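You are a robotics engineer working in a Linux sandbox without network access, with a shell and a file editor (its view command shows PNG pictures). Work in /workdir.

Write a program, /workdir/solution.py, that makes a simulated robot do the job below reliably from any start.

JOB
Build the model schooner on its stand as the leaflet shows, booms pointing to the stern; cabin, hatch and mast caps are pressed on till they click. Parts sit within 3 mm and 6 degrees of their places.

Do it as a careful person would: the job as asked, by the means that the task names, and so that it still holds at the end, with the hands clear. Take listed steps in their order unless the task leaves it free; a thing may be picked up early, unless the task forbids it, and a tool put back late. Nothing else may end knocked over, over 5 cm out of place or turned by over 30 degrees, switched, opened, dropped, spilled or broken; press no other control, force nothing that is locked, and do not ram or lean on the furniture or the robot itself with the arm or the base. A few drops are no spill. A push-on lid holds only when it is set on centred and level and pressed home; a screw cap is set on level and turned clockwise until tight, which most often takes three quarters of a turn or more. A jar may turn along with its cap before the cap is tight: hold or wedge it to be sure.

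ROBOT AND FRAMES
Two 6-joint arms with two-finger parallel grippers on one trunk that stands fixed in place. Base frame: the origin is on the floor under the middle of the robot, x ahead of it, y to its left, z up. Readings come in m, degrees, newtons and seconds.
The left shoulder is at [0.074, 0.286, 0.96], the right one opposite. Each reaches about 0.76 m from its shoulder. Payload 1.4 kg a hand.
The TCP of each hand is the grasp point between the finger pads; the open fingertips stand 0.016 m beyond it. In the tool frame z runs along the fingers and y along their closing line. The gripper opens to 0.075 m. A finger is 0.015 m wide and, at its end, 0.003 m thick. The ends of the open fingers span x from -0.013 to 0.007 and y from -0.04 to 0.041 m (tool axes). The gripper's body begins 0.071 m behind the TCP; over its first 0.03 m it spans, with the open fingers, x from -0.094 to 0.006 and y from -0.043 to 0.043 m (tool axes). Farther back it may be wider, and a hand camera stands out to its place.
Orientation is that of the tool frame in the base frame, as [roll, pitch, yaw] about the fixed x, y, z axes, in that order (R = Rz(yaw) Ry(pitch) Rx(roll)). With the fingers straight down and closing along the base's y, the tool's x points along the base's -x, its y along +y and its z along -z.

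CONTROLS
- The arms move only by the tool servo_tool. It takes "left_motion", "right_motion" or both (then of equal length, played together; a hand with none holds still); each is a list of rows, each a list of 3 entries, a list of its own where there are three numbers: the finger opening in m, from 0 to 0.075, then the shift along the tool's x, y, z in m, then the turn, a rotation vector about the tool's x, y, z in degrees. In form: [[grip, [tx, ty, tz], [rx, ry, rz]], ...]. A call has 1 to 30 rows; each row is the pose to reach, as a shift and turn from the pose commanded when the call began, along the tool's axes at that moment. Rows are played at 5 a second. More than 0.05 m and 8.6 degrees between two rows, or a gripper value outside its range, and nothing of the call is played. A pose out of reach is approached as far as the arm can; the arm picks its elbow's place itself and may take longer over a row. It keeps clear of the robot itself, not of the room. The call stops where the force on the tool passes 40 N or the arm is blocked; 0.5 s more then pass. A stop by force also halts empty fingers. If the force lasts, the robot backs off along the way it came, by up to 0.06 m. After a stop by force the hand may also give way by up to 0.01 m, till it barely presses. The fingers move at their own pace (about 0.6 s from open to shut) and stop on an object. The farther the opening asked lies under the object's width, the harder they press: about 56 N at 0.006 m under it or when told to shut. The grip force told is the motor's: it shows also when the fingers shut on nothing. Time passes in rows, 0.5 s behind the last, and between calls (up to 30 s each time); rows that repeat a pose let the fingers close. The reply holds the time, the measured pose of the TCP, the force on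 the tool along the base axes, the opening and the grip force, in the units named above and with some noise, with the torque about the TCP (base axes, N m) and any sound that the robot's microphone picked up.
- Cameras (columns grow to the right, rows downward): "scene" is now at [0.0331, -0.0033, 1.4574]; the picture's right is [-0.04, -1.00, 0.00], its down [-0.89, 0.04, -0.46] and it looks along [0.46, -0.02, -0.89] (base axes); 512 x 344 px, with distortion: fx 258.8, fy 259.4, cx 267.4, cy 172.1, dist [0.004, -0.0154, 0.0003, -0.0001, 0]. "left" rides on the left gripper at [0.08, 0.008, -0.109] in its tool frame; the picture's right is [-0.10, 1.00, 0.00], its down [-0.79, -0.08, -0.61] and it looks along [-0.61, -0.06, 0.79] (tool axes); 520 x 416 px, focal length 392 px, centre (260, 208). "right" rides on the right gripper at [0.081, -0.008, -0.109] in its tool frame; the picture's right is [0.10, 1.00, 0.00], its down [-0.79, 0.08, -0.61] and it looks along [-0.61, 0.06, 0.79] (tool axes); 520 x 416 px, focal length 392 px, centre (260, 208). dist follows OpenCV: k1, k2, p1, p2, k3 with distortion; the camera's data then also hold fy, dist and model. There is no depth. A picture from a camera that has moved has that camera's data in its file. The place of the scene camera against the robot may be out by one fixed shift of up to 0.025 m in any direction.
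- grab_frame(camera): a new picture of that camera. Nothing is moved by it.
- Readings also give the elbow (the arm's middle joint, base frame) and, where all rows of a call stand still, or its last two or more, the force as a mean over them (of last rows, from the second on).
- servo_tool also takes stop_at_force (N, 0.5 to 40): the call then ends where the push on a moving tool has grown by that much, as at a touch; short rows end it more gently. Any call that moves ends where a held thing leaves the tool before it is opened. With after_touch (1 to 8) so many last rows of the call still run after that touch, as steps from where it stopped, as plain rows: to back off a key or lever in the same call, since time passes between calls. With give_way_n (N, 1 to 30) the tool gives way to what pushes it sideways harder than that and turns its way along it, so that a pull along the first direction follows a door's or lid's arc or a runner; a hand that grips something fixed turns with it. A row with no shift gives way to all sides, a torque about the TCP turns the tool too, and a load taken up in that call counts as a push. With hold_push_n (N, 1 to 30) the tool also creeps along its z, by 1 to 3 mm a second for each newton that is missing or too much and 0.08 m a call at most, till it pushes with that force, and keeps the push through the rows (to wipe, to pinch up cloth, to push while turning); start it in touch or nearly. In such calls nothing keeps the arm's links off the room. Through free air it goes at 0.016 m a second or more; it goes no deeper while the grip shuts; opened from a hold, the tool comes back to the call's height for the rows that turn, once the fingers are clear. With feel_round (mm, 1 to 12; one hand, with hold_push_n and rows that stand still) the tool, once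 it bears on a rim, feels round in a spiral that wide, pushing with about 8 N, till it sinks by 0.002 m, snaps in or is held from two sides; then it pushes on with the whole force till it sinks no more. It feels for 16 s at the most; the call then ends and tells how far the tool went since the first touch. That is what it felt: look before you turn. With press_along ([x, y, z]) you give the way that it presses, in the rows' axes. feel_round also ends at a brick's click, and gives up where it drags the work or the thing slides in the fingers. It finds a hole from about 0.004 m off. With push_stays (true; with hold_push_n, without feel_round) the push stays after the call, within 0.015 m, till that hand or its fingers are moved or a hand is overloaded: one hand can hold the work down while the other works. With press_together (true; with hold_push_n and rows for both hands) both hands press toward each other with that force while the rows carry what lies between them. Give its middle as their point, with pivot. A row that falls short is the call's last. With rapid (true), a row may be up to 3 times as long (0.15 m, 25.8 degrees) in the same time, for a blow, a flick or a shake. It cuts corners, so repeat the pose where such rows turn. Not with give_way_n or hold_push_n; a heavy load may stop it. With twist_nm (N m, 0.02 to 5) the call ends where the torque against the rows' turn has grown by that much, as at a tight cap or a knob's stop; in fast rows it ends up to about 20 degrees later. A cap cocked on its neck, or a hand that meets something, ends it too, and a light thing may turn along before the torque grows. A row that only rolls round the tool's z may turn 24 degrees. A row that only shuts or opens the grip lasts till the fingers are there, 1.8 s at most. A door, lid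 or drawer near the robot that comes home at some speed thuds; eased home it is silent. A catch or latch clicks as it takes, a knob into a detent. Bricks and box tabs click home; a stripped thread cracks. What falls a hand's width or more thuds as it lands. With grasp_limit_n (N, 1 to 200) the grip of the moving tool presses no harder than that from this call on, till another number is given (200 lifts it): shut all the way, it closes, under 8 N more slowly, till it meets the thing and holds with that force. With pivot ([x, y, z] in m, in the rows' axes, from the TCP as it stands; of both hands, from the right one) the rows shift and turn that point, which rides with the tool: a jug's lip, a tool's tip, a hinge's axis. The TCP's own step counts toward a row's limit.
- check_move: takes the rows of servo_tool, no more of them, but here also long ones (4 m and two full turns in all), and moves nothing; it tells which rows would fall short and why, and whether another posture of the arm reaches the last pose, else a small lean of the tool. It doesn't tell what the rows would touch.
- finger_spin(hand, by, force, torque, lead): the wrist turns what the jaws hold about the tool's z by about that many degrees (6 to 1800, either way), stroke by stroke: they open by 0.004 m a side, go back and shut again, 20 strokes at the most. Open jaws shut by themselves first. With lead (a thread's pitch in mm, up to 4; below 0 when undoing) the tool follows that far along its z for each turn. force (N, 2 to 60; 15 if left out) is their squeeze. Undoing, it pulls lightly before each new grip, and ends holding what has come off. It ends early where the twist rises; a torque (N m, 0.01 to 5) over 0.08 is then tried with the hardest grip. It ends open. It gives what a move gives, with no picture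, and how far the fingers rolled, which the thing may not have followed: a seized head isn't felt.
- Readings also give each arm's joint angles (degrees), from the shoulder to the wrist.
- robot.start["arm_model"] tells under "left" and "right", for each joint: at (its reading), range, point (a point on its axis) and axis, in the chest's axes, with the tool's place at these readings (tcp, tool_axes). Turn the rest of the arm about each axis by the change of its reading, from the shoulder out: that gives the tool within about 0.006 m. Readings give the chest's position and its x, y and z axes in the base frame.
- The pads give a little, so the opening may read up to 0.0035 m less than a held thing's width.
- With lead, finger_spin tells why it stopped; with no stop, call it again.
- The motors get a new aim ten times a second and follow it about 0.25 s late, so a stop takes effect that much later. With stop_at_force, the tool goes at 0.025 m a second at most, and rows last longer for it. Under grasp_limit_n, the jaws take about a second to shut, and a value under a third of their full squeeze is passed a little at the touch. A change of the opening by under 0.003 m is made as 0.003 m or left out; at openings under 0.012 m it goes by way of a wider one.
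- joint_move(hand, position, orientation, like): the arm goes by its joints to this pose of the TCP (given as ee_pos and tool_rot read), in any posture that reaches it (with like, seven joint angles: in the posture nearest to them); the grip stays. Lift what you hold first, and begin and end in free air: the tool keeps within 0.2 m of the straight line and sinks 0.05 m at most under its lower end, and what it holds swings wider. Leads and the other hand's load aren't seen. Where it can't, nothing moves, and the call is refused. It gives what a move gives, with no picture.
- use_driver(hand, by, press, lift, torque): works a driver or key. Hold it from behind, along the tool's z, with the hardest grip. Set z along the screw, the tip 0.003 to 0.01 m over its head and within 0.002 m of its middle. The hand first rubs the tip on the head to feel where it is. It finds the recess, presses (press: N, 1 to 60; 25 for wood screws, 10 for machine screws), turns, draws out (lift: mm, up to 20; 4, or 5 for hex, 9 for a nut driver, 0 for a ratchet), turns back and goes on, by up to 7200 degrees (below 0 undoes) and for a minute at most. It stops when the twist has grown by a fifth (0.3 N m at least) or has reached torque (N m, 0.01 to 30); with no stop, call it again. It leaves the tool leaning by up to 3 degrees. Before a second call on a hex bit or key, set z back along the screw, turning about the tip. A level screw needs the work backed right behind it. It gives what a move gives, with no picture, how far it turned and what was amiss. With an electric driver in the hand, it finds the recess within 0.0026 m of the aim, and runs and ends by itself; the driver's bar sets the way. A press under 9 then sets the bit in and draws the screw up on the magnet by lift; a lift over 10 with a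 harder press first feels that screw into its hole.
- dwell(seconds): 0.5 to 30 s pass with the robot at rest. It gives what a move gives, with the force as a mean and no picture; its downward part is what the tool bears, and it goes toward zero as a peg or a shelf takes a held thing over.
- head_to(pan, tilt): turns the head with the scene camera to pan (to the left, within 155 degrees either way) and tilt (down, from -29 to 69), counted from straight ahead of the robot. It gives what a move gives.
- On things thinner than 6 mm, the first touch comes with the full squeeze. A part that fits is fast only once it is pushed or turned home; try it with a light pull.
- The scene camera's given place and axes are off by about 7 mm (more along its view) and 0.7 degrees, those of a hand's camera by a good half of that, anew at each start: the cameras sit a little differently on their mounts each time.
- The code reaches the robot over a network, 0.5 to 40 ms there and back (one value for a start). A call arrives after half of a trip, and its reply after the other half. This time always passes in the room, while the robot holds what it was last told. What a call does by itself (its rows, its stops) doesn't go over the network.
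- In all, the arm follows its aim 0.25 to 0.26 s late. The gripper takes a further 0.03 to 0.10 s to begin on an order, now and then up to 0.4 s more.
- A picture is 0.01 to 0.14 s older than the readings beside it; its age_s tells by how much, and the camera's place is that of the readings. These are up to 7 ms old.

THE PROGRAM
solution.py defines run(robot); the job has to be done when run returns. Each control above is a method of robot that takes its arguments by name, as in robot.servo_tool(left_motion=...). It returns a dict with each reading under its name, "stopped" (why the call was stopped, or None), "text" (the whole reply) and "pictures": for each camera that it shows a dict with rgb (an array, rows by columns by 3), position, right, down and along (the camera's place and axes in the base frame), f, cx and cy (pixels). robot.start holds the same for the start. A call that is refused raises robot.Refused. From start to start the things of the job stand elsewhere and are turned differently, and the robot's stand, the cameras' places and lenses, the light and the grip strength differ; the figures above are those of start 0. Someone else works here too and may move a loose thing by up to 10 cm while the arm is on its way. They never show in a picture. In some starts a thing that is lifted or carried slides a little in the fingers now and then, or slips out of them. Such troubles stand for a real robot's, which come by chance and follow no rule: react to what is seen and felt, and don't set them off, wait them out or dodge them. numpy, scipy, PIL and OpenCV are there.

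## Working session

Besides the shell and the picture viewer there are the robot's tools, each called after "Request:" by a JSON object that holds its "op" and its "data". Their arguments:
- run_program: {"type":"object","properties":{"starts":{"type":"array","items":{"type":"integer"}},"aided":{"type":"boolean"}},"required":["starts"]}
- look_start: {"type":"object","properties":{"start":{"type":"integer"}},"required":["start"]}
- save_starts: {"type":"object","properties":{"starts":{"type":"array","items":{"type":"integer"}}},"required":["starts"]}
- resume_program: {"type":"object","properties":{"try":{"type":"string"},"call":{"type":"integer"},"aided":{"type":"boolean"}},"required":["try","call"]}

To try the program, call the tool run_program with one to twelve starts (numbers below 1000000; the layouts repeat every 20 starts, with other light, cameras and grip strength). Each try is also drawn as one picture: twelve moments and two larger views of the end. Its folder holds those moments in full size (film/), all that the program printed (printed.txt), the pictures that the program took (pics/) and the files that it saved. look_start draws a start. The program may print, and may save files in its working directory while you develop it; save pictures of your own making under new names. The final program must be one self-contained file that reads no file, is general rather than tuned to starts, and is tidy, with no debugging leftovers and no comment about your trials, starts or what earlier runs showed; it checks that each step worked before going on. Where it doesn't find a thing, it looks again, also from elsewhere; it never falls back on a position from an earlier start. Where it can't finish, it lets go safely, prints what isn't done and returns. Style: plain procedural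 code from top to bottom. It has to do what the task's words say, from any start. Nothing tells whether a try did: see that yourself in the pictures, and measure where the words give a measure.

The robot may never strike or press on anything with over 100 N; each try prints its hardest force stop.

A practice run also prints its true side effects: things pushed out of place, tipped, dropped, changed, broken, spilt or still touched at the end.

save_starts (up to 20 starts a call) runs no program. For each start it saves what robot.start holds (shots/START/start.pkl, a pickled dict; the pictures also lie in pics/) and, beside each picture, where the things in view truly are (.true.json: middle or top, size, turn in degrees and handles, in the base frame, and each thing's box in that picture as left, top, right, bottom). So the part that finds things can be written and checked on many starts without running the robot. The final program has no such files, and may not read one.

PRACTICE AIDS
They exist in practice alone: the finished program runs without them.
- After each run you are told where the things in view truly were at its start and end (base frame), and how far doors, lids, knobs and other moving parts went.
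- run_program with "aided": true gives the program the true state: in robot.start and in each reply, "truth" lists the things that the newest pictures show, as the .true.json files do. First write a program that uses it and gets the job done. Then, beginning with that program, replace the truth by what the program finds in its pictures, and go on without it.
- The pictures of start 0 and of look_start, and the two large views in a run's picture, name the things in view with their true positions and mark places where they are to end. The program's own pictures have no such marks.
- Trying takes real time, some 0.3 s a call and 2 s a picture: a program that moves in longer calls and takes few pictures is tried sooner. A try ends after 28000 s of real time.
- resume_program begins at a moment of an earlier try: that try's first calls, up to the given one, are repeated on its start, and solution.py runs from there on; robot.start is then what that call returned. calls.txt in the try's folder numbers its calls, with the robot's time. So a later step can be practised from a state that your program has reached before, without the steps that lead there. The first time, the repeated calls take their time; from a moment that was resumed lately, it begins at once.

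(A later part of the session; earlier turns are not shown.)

```bash
cd /workdir; cat src/i_work.py exp6.py devlog.py
```

```text
# ---------------------------------------------------------------- picking up and putting down

def tool_for(thing, place, spin, height):
    """The tool's pose with the held part that high over a station."""
    return shifted(pose_of(place) @ spin, Z * height) @ inverse(thing.local)


def widest_opening(arm, thing, tool, width):
    """The widest opening with which the hand is about as free as with the least one, and its way out."""
    obstacles, options = obstacles_for(arm, [thing], PARKED), []
    for slack in (SLACK, 0.014, 0.024):
        found = examine(arm, thing.shape, pose_of(thing), tool, width, 0, obstacles, -0.3 * MM, slack)
        if found:
            options.append((min(found.room, 0.003) + 0.03 * slack, min(OPEN, width + slack), found.out))
    if not options:
        raise Trouble("no room for the fingers at the " + thing.name)
    return max(options, key=lambda option: option[0])[1:]


def note_grip(arm, thing, plan):
    """The part rides on the hand now, centred between the pads and turned as they press it."""
    tool = pose_of(arm)
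    attach(thing, arm)
    loosen(thing, spread((0.3, 3, 0.3), (3, 0.7, 3)), tool @ frame(Z * 0.008))
    pose, across = pose_of(thing), tool[:3, 1]
    contact = carry(pose @ plan.grip, Z * 0.008)
    rows = [(*across, *np.cross(contact - pose[:3, 3], across), (tool[:3, 3] - contact) @ across)] / np.array(0.2 * MM)
    lines = [(0, 0, 0, *np.cross(line, across), -line @ across) for line in pose[:3, :3].T[plan.lines]]
    rows = np.vstack([rows, np.array(lines) / (0.6 * DEG)])
    learn(thing, arm, rows[:, :6].T @ rows[:, :6], rows[:, :6].T @ rows[:, 6])
    thing.width, thing.pinched = plan.width, arm.width


def pick(thing, plan):
    arm = plan.arm
    thing.local = thing.local @ plan.spins[0]
    arm.opening, out = widest_opening(arm, thing, pose_of(thing) @ plan.grip, plan.width)
    travel(arm, joints_or_trouble(arm, shifted(pose_of(thing) @ plan.grip, out)))
    view = look(arm)
    say("hover", thing, view)  #D
    run_in(arm, shifted(pose_of(thing) @ plan.grip, out - unit(out) * 0.01), unit(out) * 0.01)
    view = look(arm)
    say("near", thing, view)  #D
    tool = pose_of(thing) @ plan.grip
    glide(arm, shifted(tool, unit(out) * 0.02))
    for _ in range(3):
        glide(arm, tool, 0.006)
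        miss = norm(step_between(pose_of(arm), tool)[:3])
        log("  grip miss", step_between(pose_of(arm), tool) * 1000)  #D
        if miss < 1.2 * MM:
            break
        glide(arm, shifted(tool, unit(out) * 0.008))
    set_opening(arm, 0)
    log("  width", round(arm.width * 1000, 1), "of", round(plan.width * 1000, 1), "moved", step_between(tool, pose_of(arm)) * 1000)  #D
    note_grip(arm, thing, plan)
    up = Z * (thing.depth + HOVER)
    glide(arm, shifted(pose_of(arm), up if thing.depth or reach(arm, shifted(tool, up + Z * 0.004)) is not None else out * 0.7), free=False)
    thing.depth = 0
    say("lifted", thing, look(arm))  #D


def let_go(arm, thing, place, plan):
    tool = pose_of(arm)
    attach(thing, place.parent)
    opening, out = widest_opening(arm, thing, tool, thing.width)
    set_opening(arm, opening)
    thing.depth = place.depth
    loosen(thing, spread(1.0, 2))
    glide(arm, shifted(tool, out), free=False)


def put_down(thing, plan):
    arm, place, spin = plan.arm, plan.to, plan.spins[1]
    travel(arm, joints_or_trouble(arm, tool_for(thing, place, spin, HOVER)))
    look(arm)
    run_in(arm, tool_for(thing, place, spin, 0.006), Z * 0.008)
    glide(arm, tool_for(thing, place, spin, -1.5 * MM), 0.002, free=False)
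    log("  put", step_between(pose_of(place) @ spin, pose_of(thing)) * 1000)  #D
    let_go(arm, thing, place, plan)
    loosen(thing, spread(1.5, 3))
    say("put down", thing, look(arm))  #D


def entry_points(thing):
    """Where a part first meets its seat, in its own frame."""
    return np.array([(0, 0, thing.shape.corners[:, 2].min())] + [(STERN_PIN * MM, 0, 0)] * (thing.name in PLANKS))


def offset_from(thing, place):
    """How far a held part's entry is beside its seat's line, and how far over the seat."""
    offsets = carry(pose_of(thing), entry_points(thing)) - carry(pose_of(place), entry_points(thing))
    return np.linalg.norm(offsets[:, :2], axis=1).max(), offsets[:, 2].mean()


def press_down(arm, force, rows=10):
    reply = send(arm, [arm.command] * rows, hold_push_n=force, press_along=(-pose_of(arm)[2, :3]).tolist())
    log("  press", force, reply["stopped"], reply[arm.name + "_force"], [line for line in reply["text"].split("\n") if not line.startswith(("left", "right", "chest", "head", "clock"))][:3], set(reply) - KEYS)  #D
    return reply


def insert(thing, plan):
    arm, place, spin, watcher = plan.arm, plan.to, plan.spins[1], other_arm(plan.arm)
    travel(arm, joints_or_trouble(arm, tool_for(thing, place, spin, place.depth + HOVER)))
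    loosen(thing, spread((1, 0.1, 1), (0.3, 2, 0.3)), pose_of(arm))
    say("over", thing, look(arm), place.parent)  #D
    seated = tool_for(thing, place, spin, 0)
    avoid = [body for tool in (seated, shifted(seated, plan.outs[1])) for body in arm_bodies(arm, joints_for(arm.parent.local, tool))]
    target = carry(pose_of(thing), entry_points(thing).mean(0))
    posture = best_view(watcher, thing, target, 0.24, [pose_of(arm.camera)[:3, 3]], avoid)
    if posture is not None:
        watcher.opening = OPEN
        travel(watcher, posture)
        say("watch", thing, look(watcher), place.parent)  #D
    eyes = [arm] + [watcher] * (posture is not None)
    for attempt in range(4):
        for _ in range(3):
            for _ in range(3):
                run_in(arm, tool_for(thing, place, spin, place.depth + 0.003), Z * 0.01)
                log("  run in", np.array(offset_from(thing, place)) * 1000 - (0, place.depth * 1000))  #D
                if offset_from(thing, place)[0] < 0.35 * MM:
                    break
            for eye in eyes:
                view = look(eye)
                say(eye.name, thing, view, place.parent)  #D
            log("  seen", np.array(offset_from(thing, place)) * 1000 - (0, place.depth * 1000))  #D
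            if offset_from(thing, place)[0] < 0.6 * MM:
                break
        aim = place.depth - 0.007
        glide(arm, shifted(pose_of(arm), Z * (aim - offset_from(thing, place)[1])), 0.002, free=False)
        log("  entered", np.array(offset_from(thing, place)) * 1000 - (0, place.depth * 1000))  #D
        if offset_from(thing, place)[1] < place.depth - 0.0035 or thing.name in CLICKING:
            break
        glide(arm, shifted(pose_of(arm), Z * 0.012), free=False)
    else:
        raise Trouble("the %s doesn't go in" % thing.name)
    while aim > -1.5 * MM:
        aim = max(aim - 0.025, -2 * MM)
        glide(arm, tool_for(thing, place, spin, aim), 0.004, free=False)
        log("  down", np.array(offset_from(thing, place)) * 1000, aim)  #D
    if thing.name in CLICKING:
        for force in (8, 16, 28):
            press_down(arm, force)
            log("  pressed", np.array(offset_from(thing, place)) * 1000)  #D
        sync(arm)
    let_go(arm, thing, place, plan)
    loosen(world.fitted["stand"], spread((1.5, 1.5, 0), (0, 0, 1)))
    for eye in eyes:
        view = look(eye)
        say("after " + eye.name, thing, view, place.parent)  #D
    log("  result", step_between(place.local @ spin, thing.local) * (1000, 1000, 1000, 57, 57, 57))  #D
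    reset(thing, place.parent, place.local, spread(0.2, (0.3, 0.3, 0.3 if thing.name != "mast" else 0.01)))
    park(watcher)


def transfer(thing, stations):
    """Moves a part to a final one of these stations."""
    for _ in range(4):
        plan = route_to(thing, stations)
        if not plan:
            raise Trouble("no way to move the " + thing.name)
        log(thing.name, plan.arm.name, "legs", plan.legs, "value", round(plan.value, 1), "width", plan.width, "tilt", round(np.degrees(np.arccos(-(pose_of(thing) @ plan.spins[0] @ plan.grip)[2, 2]))))  #D
        pick(thing, plan)
        final = plan.to.final
        plan.to = Record(**vars(plan.to) | dict(final=True))
        plan = plan_route(thing, [station(pose_of(thing)), plan.to], 1) or plan
        (insert if plan.to.depth else put_down)(thing, plan)
        if final:
            return


def plan_drag(thing, shift):
    """An arm and a pose of its shut fingers on top of the thing from which they can drag it that far, or None."""
    pose, options = pose_of(thing), []
    tops = carry(pose, thing.shape.skin[thing.shape.skin[:, 3:6] @ pose[2, :3] > 0.7, :3])
    off = np.linalg.norm((tops - carry(pose, thing.shape.centre))[:, :2], axis=1) + 3 * (tops[:, 2].max() - tops[:, 2])
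    top = tops[off.argmin()]
    for arm in world.arms.values():
        for yaw, tilt, roll in world.random.uniform(-1, 1, (300, 3)) * (np.pi, 50 * DEG, 25 * DEG):
            axes = turn(Z * yaw) @ turn(Y * tilt) @ turn(X * roll) @ DOWN
            tips = np.array([(7, 0, 16), (-5, 0, 16)]) * MM @ axes.T
            tool = frame(top - np.average(tips, 0, np.exp(-(tips[:, 2] - tips[:, 2].min()) / MM)), axes)
            cost = max(strain(arm, shifted(tool, step)) for step in (Z * 0.01, shift - Z * 0.003))
            options.append((cost + tilt ** 2 + 2 * roll ** 2, len(options), arm, tool))
    for cost, _, arm, tool in sorted(options)[:80]:
        obstacles = obstacles_for(arm, [thing], PARKED)
        poses = [shifted(tool, step) for step in (Z * 0.01, shift / 2, shift)]
        if np.isfinite(cost) and all(room_at(arm, each, 0, obstacles) >= 0.004 for each in poses) and carry(tool, np.vstack(
                [PALM.corners, CAMERA_STALK[arm.name].corners]))[:, 2].min() > TABLE + 0.008:
            return arm, tool
    return None


def drag(thing, shift, arm, tool):
    """Presses the fingertips lightly on a thing and slides it over the table."""
    grip = inverse(pose_of(thing)) @ tool
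    arm.opening = 0.03
    travel(arm, joints_or_trouble(arm, shifted(tool, Z * 0.012 - tool[:3, 2] * 0.025)))
    say("drag", thing, look(arm))  #D
    set_opening(arm, 0)
    tool = pose_of(thing) @ grip
    run_in(arm, shifted(tool, Z * 0.005), Z * 0.006)
    glide(arm, shifted(tool, -Z * 0.002), 0.002, free=False)
    log("  touch", step_between(tool, pose_of(arm)) * 1000)  #D
    count = math.ceil(norm(shift) / 0.005)
    aims = [shifted(arm.command, shift * max(0, k) / count) for k in range(-3, count + 1)]
    reply = send(arm, aims, hold_push_n=4, press_along=(-tool[2, :3]).tolist())
    log("  dragged", step_between(tool, pose_of(arm)) * 1000, shift, reply["stopped"], reply[arm.name + "_force"])  #D
    thing.local = shifted(thing.local, (pose_of(arm) - tool)[:3, 3] * (1, 1, 0))
    glide(arm, shifted(pose_of(arm), Z * 0.012 - tool[:3, 2] * 0.025), free=False)
    loosen(thing, spread((6, 6, 0), (0, 0, 10)), frame(pose_of(thing)[:3, 3]))
    set_opening(arm, OPEN)
    say("dragged", thing, look(arm))  #D


def true_pose(t):
    k=TRUE[t['name']];sh=SHAPES[k];R=turn(Z*t['yaw']*DEG);ti=t['tilt']
    if ti>3: R=R@(turn(Y*ti*DEG) if k in('cask',) or k=='bowsprit' and ti<20 else turn(-Y*ti*DEG) if k=='helm' else turn(X*ti*DEG))
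    P=frame(t['centre']-R@sh.centre,R)
    if k=='bowsprit' and ti<20: P=shifted(P,Z*(TABLE-carry(P,sh.corners)[:,2].min()))
    if k in PLANKS or k=='stand': P[2,3]=TABLE
    return P
def add(k,P,d=0,doubt=spread((1,1,.1),(.2,.2,.7))): world.things.append(add_node(k,P,doubt,shape=SHAPES[k],depth=d))
def seed():
    for t in world.robot.truth:
        k=TRUE.get(t['name'])
        if k and k not in('mast','jib','small gaff') and len(named(k))<1+(k in ROUND) and all(norm(carry(pose_of(o),o.shape.centre)-t['centre'])>.02 for o in named(k)): add(k,true_pose(t))
def run(robot):
    begin(robot);L,R=world.arms.values();world.fitted={};robot.truth=T=robot.start['truth']
    m=sorted([t for t in T if t['name']=='model mast'],key=lambda t:-t['centre'][1])[0]
    tray=frame([*m['centre'][:2],TRAY_TOP],turn(Z*(m['yaw']+90)*DEG));add('tray',tray)
    for k,p,d in TRAY_SEATS: add(k,tray@frame(np.array([*p,0])*MM,turn(-Z*np.pi/2)),d*MM,spread((1,1,.2),.7))
    seed();stand=world.fitted['stand']=named('stand')[0]
    world.fixtures+=[(block((680,900),(-400,500),(740,1060),40),np.eye(4)),(block((0,900),(0,50),(740,1400),40),frame(Y*max(.47,max(carry(p,s.corners)[:,1].max() for s,p in placed(world.things))+.02)))]
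    for a in (L,R): park(a);calibrate_mount(a,take_picture(a))
    world.fixtures[1]=(block((720,900),(-400,500),(740,1060),40),np.eye(4))
    for a,ts in ((L,('blue plank','stand','keel')),(R,('red plank','tray','stand'))):
        for k in ts:
            t=named(k)[0];travel(a,best_view(a,t,carry(pose_of(t),t.shape.centre),.38));say('lock',t,look(a));seed()
        park(a)
    world.table=ConvexHull(np.vstack([carry(p,s.corners)[:,:2] for s,p in placed(world.things)])).equations
    c=[]
    for x,y,yaw in world.random.uniform((.36,-.1,-115),(.5,.12,-70),(300,3)):
        s=frame((x,y,TABLE),turn(Z*yaw*DEG));n=[t for t in world.things if is_loose(t) and in_the_yard(t.name,pose_of(t),s)]
        c.append((((x-.42)/.06)**2+(y/.08)**2+((yaw+95)/25)**2+sum(3 if t.name in PLANKS else 1.5 for t in n)+100*in_the_yard('tray',tray,s),len(c),s,n))
    _,_,world.site,n=min(c);log('site',world.site[:2,3]*1000,heading(world.site[:,0])/DEG,[t.name for t in n])
    def attempt(f,*a):
        try: f(*a);return True
        except Trouble as e:
            log('TROUBLE',e)
            if any(t.parent in (L,R) for t in world.things): raise
    for t in n:
        if t.name in PLANKS or pose_of(t)[2,2]>.95: attempt(transfer,t,free_stations(t,30,True))
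    attempt(transfer,stand,[station(world.site,final=True)])
    for seat,(name,base,*_) in SEATS.items():
        ts=[t for t in named(name) if is_loose(t) and pose_of(t)[2,2]>.95]
        if not ts or base not in world.fitted: continue
        t=ts[0]
        for k in range(3):
            if attempt(transfer,t,seat_stations(seat)): world.fitted[seat]=t;break
            p=pose_of(t)[:3,3];sh=unit((np.array([.38,.3*np.sign(p[1]),0])-p)*(1,1,0))*.04
            d=plan_drag(t,sh) if not t.depth else None
            if not d: break
            attempt(drag,t,sh,*d)
        else: break
    for a in (L,R): park(a)


import pickle as _pickle, time as _time, traceback as _tb
KEYS = set()
def log(*a): print('%4.0f' % getattr(world.robot, 'clock', 0), *a)
def say(what, thing, view, *more):
    out = []
    for t in (thing, *more):
        f = view.fits.get(t)
        out.append(t.name[:6] + (' %s%.2f/%.0f s%.0f' % ('' if f.good else 'BAD ', f.support, f.count, f.surprise) if f else ' unseen'))
    bad = [t.name[:6] for t, f in view.fits.items() if f and not f.good and t is not thing]
    e = [t for t in world.robot.truth if TRUE.get(t['name']) == thing.name]
    c = carry(pose_of(thing), thing.shape.centre)
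    e = min((np.array(t['centre']) - c for t in e), key=norm, default=None)
    log('  #%d' % world.robot.pics, what, *out, 'n%d' % len(view.fits), *(['bad', *bad] if bad else []), *(['err', (e * 1000).round().astype(int)] if e is not None else []))
    world.robot.shots.append(dict(n=world.robot.pics, what=what, thing=thing.name, rgb=view.rgb, pose=pose_of(view.camera), focal=view.focal, centre=view.centre,
                                  things=[(t.name, pose_of(t), t is thing) for t in world.things], arms={h: (a.parent.local, a.q, a.width) for h, a in world.arms.items()}, hand=getattr(view.camera.parent, 'name', 'scene')))
TRUE = {'model stand':'stand','model cask':'cask','model bowsprit':'bowsprit','model cabin':'cabin','cargo hatch':'hatch','model mast':'mast','large gaff sail':'large gaff','small gaff sail':'small gaff','jib sail':'jib','model helm':'helm','black keel':'keel','red hull plank':'red plank','white hull plank':'white plank','yellow hull plank':'yellow plank','blue hull plank':'blue plank','model deck':'deck','mast cap':'cap'}
class _Log:
    def __init__(self, robot):
        self._robot, self.start, self.Refused, self.log, self.tag = robot, robot.start, robot.Refused, [], ''
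        self.log.append(dict(call='start', reply=robot.start)); self.clock = 0; self.pics = 0; self.truth = []; self.shots = []
    def __getattr__(self, name):
        def call(**kw):
            reply = getattr(self._robot, name)(**kw)
            arms = getattr(world, 'arms', {})
            self.clock = reply.get('clock', self.clock)
            if name == 'grab_frame': self.pics += 1; self.truth = reply.get('truth') or []
            if name == 'joint_move' and not KEYS: KEYS.update(reply, ["left joints allow a turn about the tool's z of", "right joints allow a turn about the tool's z of"])
            self.log.append(dict(call=name, kw=kw, reply=reply, tag=self.tag, command={h: a.command.copy() for h, a in arms.items()}))
            return reply
        return call
_run = run
def run(robot):
    np.set_printoptions(precision=1, suppress=True, linewidth=200)
    t0 = _time.time(); lg = _Log(robot)
    try: _run(lg)
    except Exception: print(_tb.format_exc()[-1200:])
    _pickle.dump(lg.log, open('log.pkl', 'wb')); _pickle.dump(lg.shots, open('shots.pkl', 'wb'))
    print('\n' * 1 + 'clock', lg.clock, 'pics', lg.pics, 'calls', len(lg.log), 'real', round(_time.time() - t0), 'cpu', round(_time.process_time()))
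```

View /workdir/start0/pics/000_scene.png

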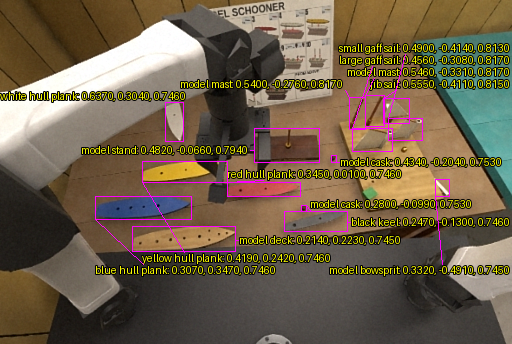

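```bash
cd /workdir; cat t17.py t18.py; echo ------; cat t29.py; echo -----; cat t30.py; echo ----; cat exp5.py; echo ----; cat top.py; ls v | head -80; ls runs shots | head -120
```

```text
from rp import *
ims=[]
for s in range(100,112):
    L=pickle.load(open(f'runs/010_start{s}/log.pkl','rb'));begin(Record(start=L[0]['reply']));T=truths(L)
    i=[i for i,l in enumerate(L) if l.get('tag')=='scene'][0];note_reply(L[i-1]['reply'])
    v=make_view(L[i]['reply']['pictures']['scene']);v.camera=add_node('scene',v.pose,spread(18,.8));aim_view(v);out=[];th=[];t0=time.time()
    for n in ['stand','red plank','blue plank','tray','leaflet','keel','yellow plank','deck','white plank']:
        f=sightings(v,n)
        if not f: out.append(n[:4]+' none');continue
        t=[t for t in T if KEY[t['name']]==n];o=[g.score for g in f if norm(step_between(g.pose,f[0].pose)*(1,1,1,.1,.1,.1))>.03]
        e=step_between(truth_poses(t[0])[0],f[0].pose) if t else np.zeros(6)
        out.append(f"{n[:4]} {f[0].support:.2f}/{f[0].tint:.1f}/{f[0].score-max(o,default=0):.2f}"+('' if norm(e[:2])<.045 and abs(e[5])<.1 else ' BAD'));th.append(add_node(n,f[0].pose,spread((50,50,.05),(.03,.03,10)),shape=SHAPES[n]));th[-1].local[2,3]=TRAY_TOP if n=='tray' else TABLE;th[-1].local[:3,:3]=turn(Z*heading(th[-1].local[:3,0]));take_in(f[0],th[-1],v.camera);world.things=th;aim_view(v)
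    print(s,round(time.time()-t0),*out,flush=True);aim_view(v,th);ims.append(overlay(v,placed(th),1))
mont(ims,'v/a.png',4)
from rp import *
from fitg import search
A=pickle.load(open('v/S.pkl','rb'))
def B(p):
    W,H,lean,z0=p
    return make_shape([(box((0,1.5),(-W/2,W/2),(0,H))@turn(Y*lean*DEG).T+(0,0,z0),'white')],step=10)
p=[424,493,30.5,1.5];S={}
for s in (100,102,104,105,109,111):
    vs=A[s][0][:3]+[v for v in A[s][0][3:] if len(v.fits)>3 and all(f.good for f in v.fits.values())]
    for v in vs: v.blockers=v.own+[(SHAPES[m],q) for m,q in v.things]
    v=vs[0];g=cv2.morphologyEx((colour_share(v.image,'white')>.5).astype(np.uint8),cv2.MORPH_CLOSE,np.ones((9,9)));g[130:]=0;n,lab,st,_=cv2.connectedComponentsWithStats(cv2.morphologyEx(g,cv2.MORPH_OPEN,np.ones((15,15))));k=1+st[1:,4].argmax()
    P=np.argwhere(lab==k)[:,::-1];a,b=on_level(v,[P[(P[:,1]-P[:,0]).argmax()],P[P.sum(1).argmax()]],TABLE);print(s,a,b,norm(a-b))
    S[s]=[vs,frame((a+b)/2,turn(Z*(heading(a-b)-np.pi/2)))]
def joint(sh,vs,pose,r):
    H=np.linalg.inv(spread((10,10,.05),(.02,.02,3)));g=np.zeros(6);fs=[fit_shape(sh,pose,v,spread((5,5,.05),(.02,.02,1)) if r[0]>4 else spread(.3,.02),r) for v in vs]
    for f in fs: H=H+f.information;g=g+f.pull+f.information@step_between(pose,f.pose)
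    return nudged(pose,np.linalg.solve(H,g)),sum(f.support*f.count for f in fs)/sum(f.count for f in fs)
def f(p,r):
    sh=B(p);return np.mean([joint(sh,vs,joint(sh,vs,P,r)[0],(3,))[1] for vs,P in S.values()])
for r,st in(((6,4),[4,8,2,1]),((4,3),[2,4,1,1])):
    for k in range(2):
        for s in S:S[s][1]=joint(B(p),*S[s],r)[0]
    pass
ims=[]
for s in S:
    vs,P=S[s];P=joint(B(p),vs,P,(5,3))[0];tr=dict(vs[0].things)['tray'];print(s,step_between(np.eye(4),inverse(tr)@P))
    ims+=[overlay(v,[(B(p),P)],.9) for v in (vs[0],max(vs[3:],key=lambda v:len(visible_edges(B(p),P,v).index)))]
mont(ims,'v/a.png',4)
for H in range(290,420,10):
    sh=B([424,H,30.5,1.5]);print(H,round(sum(f.support*f.count for vs,P in S.values() for f in [fit_shape(sh,joint(B(p),vs,P,(5,3))[0],vs[0],spread(.3,.02),(2,))])),end='; ')
------
from rp import *
A=pickle.load(open('v/S.pkl','rb'));SM=['cabin','hatch','bowsprit','cask','helm','cap','large gaff'];R={}
for s in map(int,sys.argv[1:]):
    vs,T=A[s];begin(Record(start=pickle.load(open('shots/0/start.pkl','rb'))));t0=time.time();F=[]
    for k,v in enumerate(vs[3:]):
        world.things=[add_node(n,p,spread(.5,.2),shape=SHAPES[n]) for n,p in v.things if n not in SM];v.blockers=v.own+placed(world.things);v.camera=add_node('c',v.pose,spread(1,.2))
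        for n in SM:
            for f in sightings(v,n):
                c=carry(f.pose,SHAPES[n].centre)
                if all(g.name!=n or g.k!=k or norm(g.c-c)>.015 for g in F): f.c,f.k=c,k;f.true=min([(norm(t['centre']-c),KEY[t['name']]) for t in T]);F.append(f)
    print(s,len(vs)-3,'views',round(time.time()-t0),'s');R[s]=F
    for n in SM:
        G=sorted([f for f in F if f.name==n],key=lambda f:-f.score);P=[]
        for f in G:
            for p in P:
                if norm(p[0].c-f.c)<.02: p.append(f);break
            else: P.append([f])
        print('  %-8s'%n[:8],sum(KEY[t['name']]==n for t in T),*['%s%.2f(%.1f)x%d'%('+' if p[0].true[1]==n and p[0].true[0]<.015 else '-'+(p[0].true[1][:4] if p[0].true[0]<.015 else ''),p[0].score,p[0].tint,len(p)) for p in P[:5]])
    pickle.dump(F,open(f'v/F{s}.pkl','wb'))
-----
from rp import *
import cProfile,pstats
A=pickle.load(open('v/S.pkl','rb'));SM=['cabin','hatch','bowsprit','cask','helm','cap','large gaff']
for s in A: pickle.dump(A[s],open(f'v/S{s}.pkl','wb'))
for s in (100,101,102,103,104):
  try: F=pickle.load(open(f'v/F{s}.pkl','rb'))
  except Exception: continue
  T=A[s][1];print(s,len(A[s][0])-3)
  for n in SM:
        G=sorted([f for f in F if f.name==n],key=lambda f:-f.score);P=[]
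        for f in G:
            for p in P:
                if norm(p[0].c-f.c)<.02: p.append(f);break
            else: P.append([f])
        print('  %-8s'%n[:8],sum(KEY[t['name']]==n for t in T),*['%s%.2f(%.1f)x%d'%('+' if p[0].true[1]==n and p[0].true[0]<.015 else '-'+(p[0].true[1][:4] if p[0].true[0]<.015 else ''),p[0].score,p[0].tint,len(p)) for p in P[:5]])
vs,T=A[100];begin(Record(start=pickle.load(open('shots/0/start.pkl','rb'))));v=vs[14]
world.things=[add_node(n,p,spread(.5,.2),shape=SHAPES[n]) for n,p in v.things if n not in SM];v.blockers=v.own+placed(world.things);v.camera=add_node('c',v.pose,spread(1,.2))
cProfile.run('[sightings(v,n) for n in SM]','/tmp/p');pstats.Stats('/tmp/p').sort_stats('cumtime').print_stats(16)
----
def tag(t): world.robot.tag=t
def sync(arm,q):
    T=link_poses(SHOULDERS[arm.name],q)[6]
    r=note_reply(world.robot.joint_move(hand=arm.name,position=T[:3,3].tolist(),orientation=Rotation.from_matrix(T[:3,:3]).as_euler('xyz',degrees=True).tolist()));arm.command=T
def run(robot):
    begin(robot);L,R=world.arms['left'],world.arms['right']
    world.fixtures+=[(block((200,800),(-700,700),(740,900),40),np.eye(4)),(block((640,900),(-400,500),(740,1060),40),np.eye(4)),(block((0,900),(470,520),(740,1400),40),np.eye(4))]
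    for a in (L,R):
        a.errors[0,3]=-4*DEG;a.parent.local=shifted(a.parent.local,[-.013,0,.004]);update_arm(a)
        sync(a,a.reading);travel(a,PARKED)
    keep=world.fixtures[1]
    for k in ((0,62),(28,60),(-28,60)):
        robot.head_to(pan=k[0],tilt=k[1]);tag('scene');r=robot.grab_frame(camera='scene');tag('')
    for a in (L,R): tag('mount');take_picture(a);tag('')
    pts=np.array([(x,y,.75) for x in np.arange(.2,.77,.03) for y in np.arange(-.62,.66,.03)]);need=np.ones(len(pts))
    for a in (L,R):
        mine=need*(pts[:,1]*SIDE[a.name]>-.05);ob=obstacles_for(a);plan=[]
        for n in range(9):
            c=[]
            for t in pts[world.random.choice(len(pts),40,p=mine/mine.sum())]:
                for q in view_postures(a,t,.37,8,40):
                    v=view_from(a,q);r=v.pose[:3,3]-pts;d=np.linalg.norm(r,axis=1)
                    g=in_sight(v,pts,.008)*np.clip((.6-d)/.15,0,1)*np.clip((r[:,2]/d-.45)/.2,0,1);c.append((g@mine,len(c),q,g))
            for s,_,q,g in sorted(c)[::-1]:
                if gap(moving_bodies(a,q),ob)>.025: plan.append(q);mine=mine*(1-.9*g);break
        print(a.name,(mine>.3).sum())
        while plan:
            i=min(range(len(plan)),key=lambda i:norm((plan[i]-a.q)*LEVERS));q=plan.pop(i)
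            try: travel(a,q)
            except Trouble as e: print(e);continue
            tag('survey');take_picture(a);tag('')
        travel(a,PARKED)
----
import dev;dev.load(globals());from dev import *
import json,glob
from mont import mont
KEY={'model stand':'stand','model cask':'cask','model bowsprit':'bowsprit','model cabin':'cabin','cargo hatch':'hatch','model mast':'mast','large gaff sail':'large gaff','small gaff sail':'small gaff','jib sail':'jib','model helm':'helm','black keel':'keel','red hull plank':'red plank','white hull plank':'white plank','yellow hull plank':'yellow plank','blue hull plank':'blue plank','model deck':'deck'}
COL={'keel':(0,0,0),'red plank':(0,0,255),'white plank':(200,200,200),'yellow plank':(0,200,220),'blue plank':(255,80,0),'deck':(90,160,220),'stand':(30,30,110),'hatch':(0,180,0),'cabin':(120,120,255),'helm':(0,120,255),'cask':(255,0,255),'bowsprit':(255,200,0)}
def truth(s):
    T={}
    for f in glob.glob(f'shots/{s}/pics/*.true.json'):
        for t in json.load(open(f))['things']: T[(t['name'],tuple(t['centre']))]=t
    return list(T.values())
def px(p): return np.int32(np.c_[(.62-p[...,1].ravel())*400,(.8-p[...,0].ravel())*400])
if __name__=='__main__':
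  ims=[]
  for s in range(20):
    im=np.full((300,490,3),255,np.uint8);T=truth(s)
    for h in HANDS:
        for r in(.45,.53): cv2.circle(im,tuple(px(SHOULDERS[h][:3,3])[0].tolist()),int(r*400),(200,230,200))
    m=sorted([t for t in T if t['name']=='model mast'],key=lambda t:-t['centre'][1])[0]
    cv2.polylines(im,[cv2.convexHull(px(carry(frame(m['centre'],turn(Z*(m['yaw']+90)*DEG)),SHAPES['tray'].corners)))],True,(100,180,200))
    for t in T:
        k=KEY.get(t['name'])
        if not k:continue
        R=turn(Z*t['yaw']*DEG);sh=SHAPES[k];P=frame(t['centre']-R@sh.centre,R)
        (cv2.polylines(im,[cv2.convexHull(px(carry(P,sh.corners)))],True,COL[k],2) if k=='stand' else cv2.fillPoly(im,[cv2.convexHull(px(carry(P,sh.corners)))],COL.get(k,(120,120,120))))
        if k=='stand':
            for x in(0,-.072): cv2.circle(im,tuple(px(carry(P,X*x))[0].tolist()),2,(0,0,0),-1)
        if k in('cabin','hatch','cask','bowsprit','helm'): cv2.putText(im,str(t['tilt']),tuple((px(P[:3,3])[0]+6).tolist()),0,.33,(0,0,0))
    cv2.drawMarker(im,tuple(px(np.array([.35,0,0]))[0].tolist()),(0,0,0));cv2.putText(im,f'{s} n={len(T)}',(3,14),0,.5,(0,0,0));cv2.rectangle(im,(0,0),(489,299),(0,0,0));ims.append(im)
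  mont(ims,'v/a.png',4)
A.pkl
B.pkl
D.pkl
E.pkl
F100.pkl
F101.pkl
F103.pkl
F104.pkl
M.pkl
P.pkl
S.pkl
S100.pkl
S101.pkl
S102.pkl
S103.pkl
S104.pkl
S105.pkl
S106.pkl
S107.pkl
S108.pkl
S109.pkl
S110.pkl
S111.pkl
a.png
b.png
fit.pkl
ims_bowsprit.pkl
ims_cabin.pkl
ims_cask.pkl
ims_jib.pkl
ims_large.pkl
ims_mast.pkl
ims_small.pkl
ims_stand.pkl
layouts.pkl
m1.txt
m2.txt
runs:
002_start1
003_start0
004_start0
005_start1
006_start17
007_start0
007_start16
007_start17
007_start8
008_start16
008_start3
008_start9
009_start7
010_start100
010_start101
010_start102
010_start103
010_start104
010_start105
010_start106
010_start107
010_start108
010_start109
010_start110
010_start111
011_start101
011_start102
011_start106
011_start109
012_start101
012_start102
012_start106
013_start102
013_start122

shots:
0
1
10
11
12
13
14
15
16
17
18
19
2
3
4
5
6
7
8
9
```

```bash
cd /workdir; export OMP_NUM_THREADS=1 OPENBLAS_NUM_THREADS=1; cat dev.py rp.py oracle.py fake1.py shv.py; python top.py
```

```text
import pickle,glob,sys,time
import numpy as np
np.set_printoptions(precision=3, suppress=True, linewidth=200)
def load(g,files=None):
    src=''.join(open(f).read() for f in sorted(glob.glob('/workdir/src/*.py')) if files is None or f.split('/')[-1][0] in files)
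    open('/tmp/_all.py','w').write(src)
    exec(compile(src,'/tmp/_all.py','exec'),g)
    exec(open('/workdir/draw.py').read(),g)
import dev;dev.load(globals());from dev import *
from mont import mont
KEY={'model stand':'stand','model cask':'cask','model bowsprit':'bowsprit','model cabin':'cabin','cargo hatch':'hatch','model mast':'mast','large gaff sail':'large gaff','small gaff sail':'small gaff','jib sail':'jib','model helm':'helm','black keel':'keel','red hull plank':'red plank','white hull plank':'white plank','yellow hull plank':'yellow plank','blue hull plank':'blue plank','model deck':'deck','mast cap':'cap'}
def truths(L):
    T={}
    for l in L:
        for t in l['reply'].get('truth') or []:
            if t['name'] in KEY: T.setdefault((t['name'],tuple(np.round(t['centre'],2))),t)
    return list(T.values())
def truth_poses(t):
    k=KEY[t['name']];sh=SHAPES[k];Rz=turn(Z*t['yaw']*DEG);Rs=[Rz];ti=t['tilt']
    if k=='bowsprit' and ti<20: Rs=[Rz@turn(Y*9*DEG)]
    elif ti>3: Rs=[turn(Z*a*90*DEG)@Rz@turn(ax*ti*DEG) for a in range(4) for ax in(X,Y)] if k!='cask' else [turn(Z*a*DEG)@turn(Y*ti*DEG) for a in range(0,360,15)]
    P=[frame(t['centre']-R@sh.centre,R) for R in Rs]
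    if k in PLANKS or k=='stand': P[0][2,3]=TABLE
    return P
def replay(path):
    L=pickle.load(open(path+'/log.pkl','rb'));begin(Record(start=L[0]['reply']));T=truths(L);out=[]
    for a in world.arms.values(): a.errors[0,3]=-4*DEG;a.parent.local=shifted(a.parent.local,[-.013,0,.004]);update_arm(a)
    m=sorted([t for t in T if t['name']=='model mast'],key=lambda t:-t['centre'][1])[0]
    world.things.append(add_node('tray',frame([*m['centre'][:2],TRAY_TOP],turn(Z*(m['yaw']+90)*DEG)),spread((1,1,.05),(.03,.03,.6)),shape=SHAPES['tray']))
    for t in T:
        P=truth_poses(t);n=KEY[t['name']]
        if len(P)==1: world.things.append(add_node(n,P[0],spread((1,1,.3),(.3,.3,.6)),shape=SHAPES[n]))
    for l in L[1:]:
        if l['call']=='grab_frame':
            h=l['kw']['camera']
            if h=='scene':
                v=make_view(l['reply']['pictures'][h]);v.camera=add_node('scene',v.pose,spread(18,.8));aim_view(v)
            else:
                a=world.arms[h];world.robot.grab_frame=lambda camera:l['reply'];v=take_picture(a)
                if l['tag']=='mount': calibrate_mount(a,v);continue
            v.fits=measure_all(v);aim_view(v,world.things);v.own=v.blockers;v.hand=h;v.camera=None;v.things=[(t.name,pose_of(t)) for t in world.things];out.append(v)
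        else: note_reply(l['reply'])
    return out,T
if __name__=='__main__':
    A={}
    for s in range(100,112):
        A[s]=replay(f'runs/010_start{s}');print(s,' '.join(f'{sum(f.good for f in v.fits.values())}/{len(v.fits)}' for v in A[s][0]),flush=True)
    pickle.dump(A,open('v/S.pkl','wb'))
import dev;dev.load(globals());from dev import *
import json,os
KEY={'model stand':'stand','model cask':'cask','model bowsprit':'bowsprit','model cabin':'cabin','cargo hatch':'hatch','model mast':'mast','large gaff sail':'large gaff','small gaff sail':'small gaff','jib sail':'jib','model helm':'helm','black keel':'keel','red hull plank':'red plank','white hull plank':'white plank','yellow hull plank':'yellow plank','blue hull plank':'blue plank','model deck':'deck','mast cap':'cap'}
def layout(n):
    if not os.path.exists('v/layouts.pkl'):
        A={k:{} for k in range(20)}
        def add(k,ts):
            for t in ts or []:
                if t['name'] in KEY and not any(u['name']==t['name'] and (norm(np.subtract(u['centre'],t['centre']))<.03 or KEY[t['name']] not in ROUND) for u in A[k].values()): A[k][len(A[k])]=t
        for k in range(20):
            for f in glob.glob(f'shots/{k}/pics/*.true.json'): add(k,json.load(open(f))['things'])
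        for d in sorted(glob.glob('runs/01*/log.pkl')):
            for l in pickle.load(open(d,'rb'))[:60]: add(int(d.split('start')[1].split('/')[0])%20,l['reply'].get('truth'))
        pickle.dump({k:list(v.values()) for k,v in A.items()},open('v/layouts.pkl','wb'))
    return pickle.load(open('v/layouts.pkl','rb'))[n]
def true_pose(t):
    k=KEY[t['name']];sh=SHAPES[k];R=turn(Z*t['yaw']*DEG);ti=t['tilt']
    if ti>3: R=R@(turn(Y*ti*DEG) if k in('cask',) or k=='bowsprit' and ti<20 else turn(-Y*ti*DEG) if k=='helm' else turn(X*ti*DEG))
    P=frame(t['centre']-R@sh.centre,R)
    if k=='bowsprit' and ti<20: P=shifted(P,Z*(TABLE-carry(P,sh.corners)[:,2].min()))
    if k in PLANKS or k=='stand': P[2,3]=TABLE
    return P
def setup(n):
    begin(Record(start=pickle.load(open(f'shots/{n}/start.pkl','rb'))));T=layout(n);world.fitted={}
    for a in world.arms.values(): a.reading=PARKED-a.errors[0];update_arm(a)
    def add(k,P,d=0): world.things.append(add_node(k,P,spread(1,1),shape=SHAPES[k],depth=d))
    m=sorted([t for t in T if t['name']=='model mast'],key=lambda t:-t['centre'][1])[0]
    tray=frame([*m['centre'][:2],TRAY_TOP],turn(Z*(m['yaw']+90)*DEG));add('tray',tray)
    for k,p,d in TRAY_SEATS: add(k,tray@frame(np.array([*p,0])*MM,turn(-Z*np.pi/2)),d*MM)
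    for t in T:
        if KEY[t['name']] not in('mast','jib','small gaff'): add(KEY[t['name']],true_pose(t))
    world.table=ConvexHull(np.vstack([carry(p,s.corners)[:,:2] for s,p in placed(world.things)])).equations
    world.fixtures.append((block((0,900),(0,50),(740,1400),40),frame(Y*max(.46,max(carry(p,s.corners)[:,1].max() for s,p in placed(world.things))+.02))))
    world.fitted['stand']=named('stand')[0]
if __name__=='__main__':
    for n in range(20):
        setup(n);print(n,len(world.things),[k for k in SHAPES if len(named(k))<1+(k in ROUND) and k!='leaflet'])
    for n in GRIPS:
        t=time.time();g=grips_of(n);print(n,len(g.poses),np.percentile(g.costs,[0,10,50,90]),round(time.time()-t,1))
import sys,pickle,json,glob,numpy as np,os
import solution as S
from scipy.spatial.transform import Rotation
src=open('fake0.py').read();exec(src[src.index('class Fake'):src.index('f=Fake')].replace("stopped=None,text=''","stopped=None,text='',clock=s.t,left_force=0,right_force=0"))
def measure_all(view): view.fits={};return view
S.measure_all=measure_all;S.calibrate_mount=lambda *a:True
f=Fake(int(sys.argv[1]));os.chdir('/tmp');S.run(f)
"""shv.py RUN scale cols n[:half] ...  -> v/a.png (overlay of the believed state on logged pictures)"""
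import dev;dev.load(globals());from dev import *
from mont import mont
def shot_view(s):
    v=make_view(dict(rgb=s['rgb'],f=s['focal'],cx=s['centre'][0]+.5,cy=s['centre'][1]+.5,position=s['pose'][:3,3],right=s['pose'][:3,0],down=s['pose'][:3,1],along=s['pose'][:3,2]))
    v.own=[]
    for h,(base,q,w) in s['arms'].items():
        b=arm_bodies(Record(parent=Record(local=base),name=h,q=q,width=w));v.own+=b[:3] if h==s['hand'] else b
    return v
def draw(s,scale,half=None,bare=False):
    v=shot_view(s);T=[(SHAPES[n],p,m) for n,p,m in s['things']];main=[t for t in T if t[2]] or T[:1]
    crop=None
    if half: c=np.clip(project(v,carry(main[0][1],main[0][0].centre*(.3 if main[0][0].radius>.04 else 1))),half,v.size-half);crop=(c[0]-half,c[1]-half,c[0]+half,c[1]+half)
    im=overlay(v,[],scale,crop,flip=False);x0,y0=(int(crop[0]),int(crop[1])) if crop else (0,0)
    for t in ([] if bare else T):
        v.blockers=v.own+[u[:2] for u in T if u is not t]
        for p in (visible_edges(t[0],t[1],v).pixels-(x0,y0)+.5)*scale-.5: cv2.circle(im,(int(p[0]*8),int(p[1]*8)),7,(0,255,0) if t[2] else (255,0,255),-1,cv2.LINE_AA,3)
    if s['hand']!='scene': im=np.ascontiguousarray(im[::-1,::-1])
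    cv2.putText(im,'%d %s %s'%(s['n'],s['what'],s['thing']),(3,12),0,.42,(0,255,255),1);return im
if __name__=='__main__':
    ims=[];scale=float(sys.argv[1]);cols=int(sys.argv[2])
    for a in sys.argv[3:]:
        if '_start' in a: S={s['n']:s for s in pickle.load(open('runs/'+a+'/shots.pkl','rb'))};continue
        n,*h=a.rstrip('b').split(':');ims.append(draw(S[int(n)],scale,int(h[0]) if h else None,a.endswith('b')))
    mont(ims,'v/a.png',cols)
```

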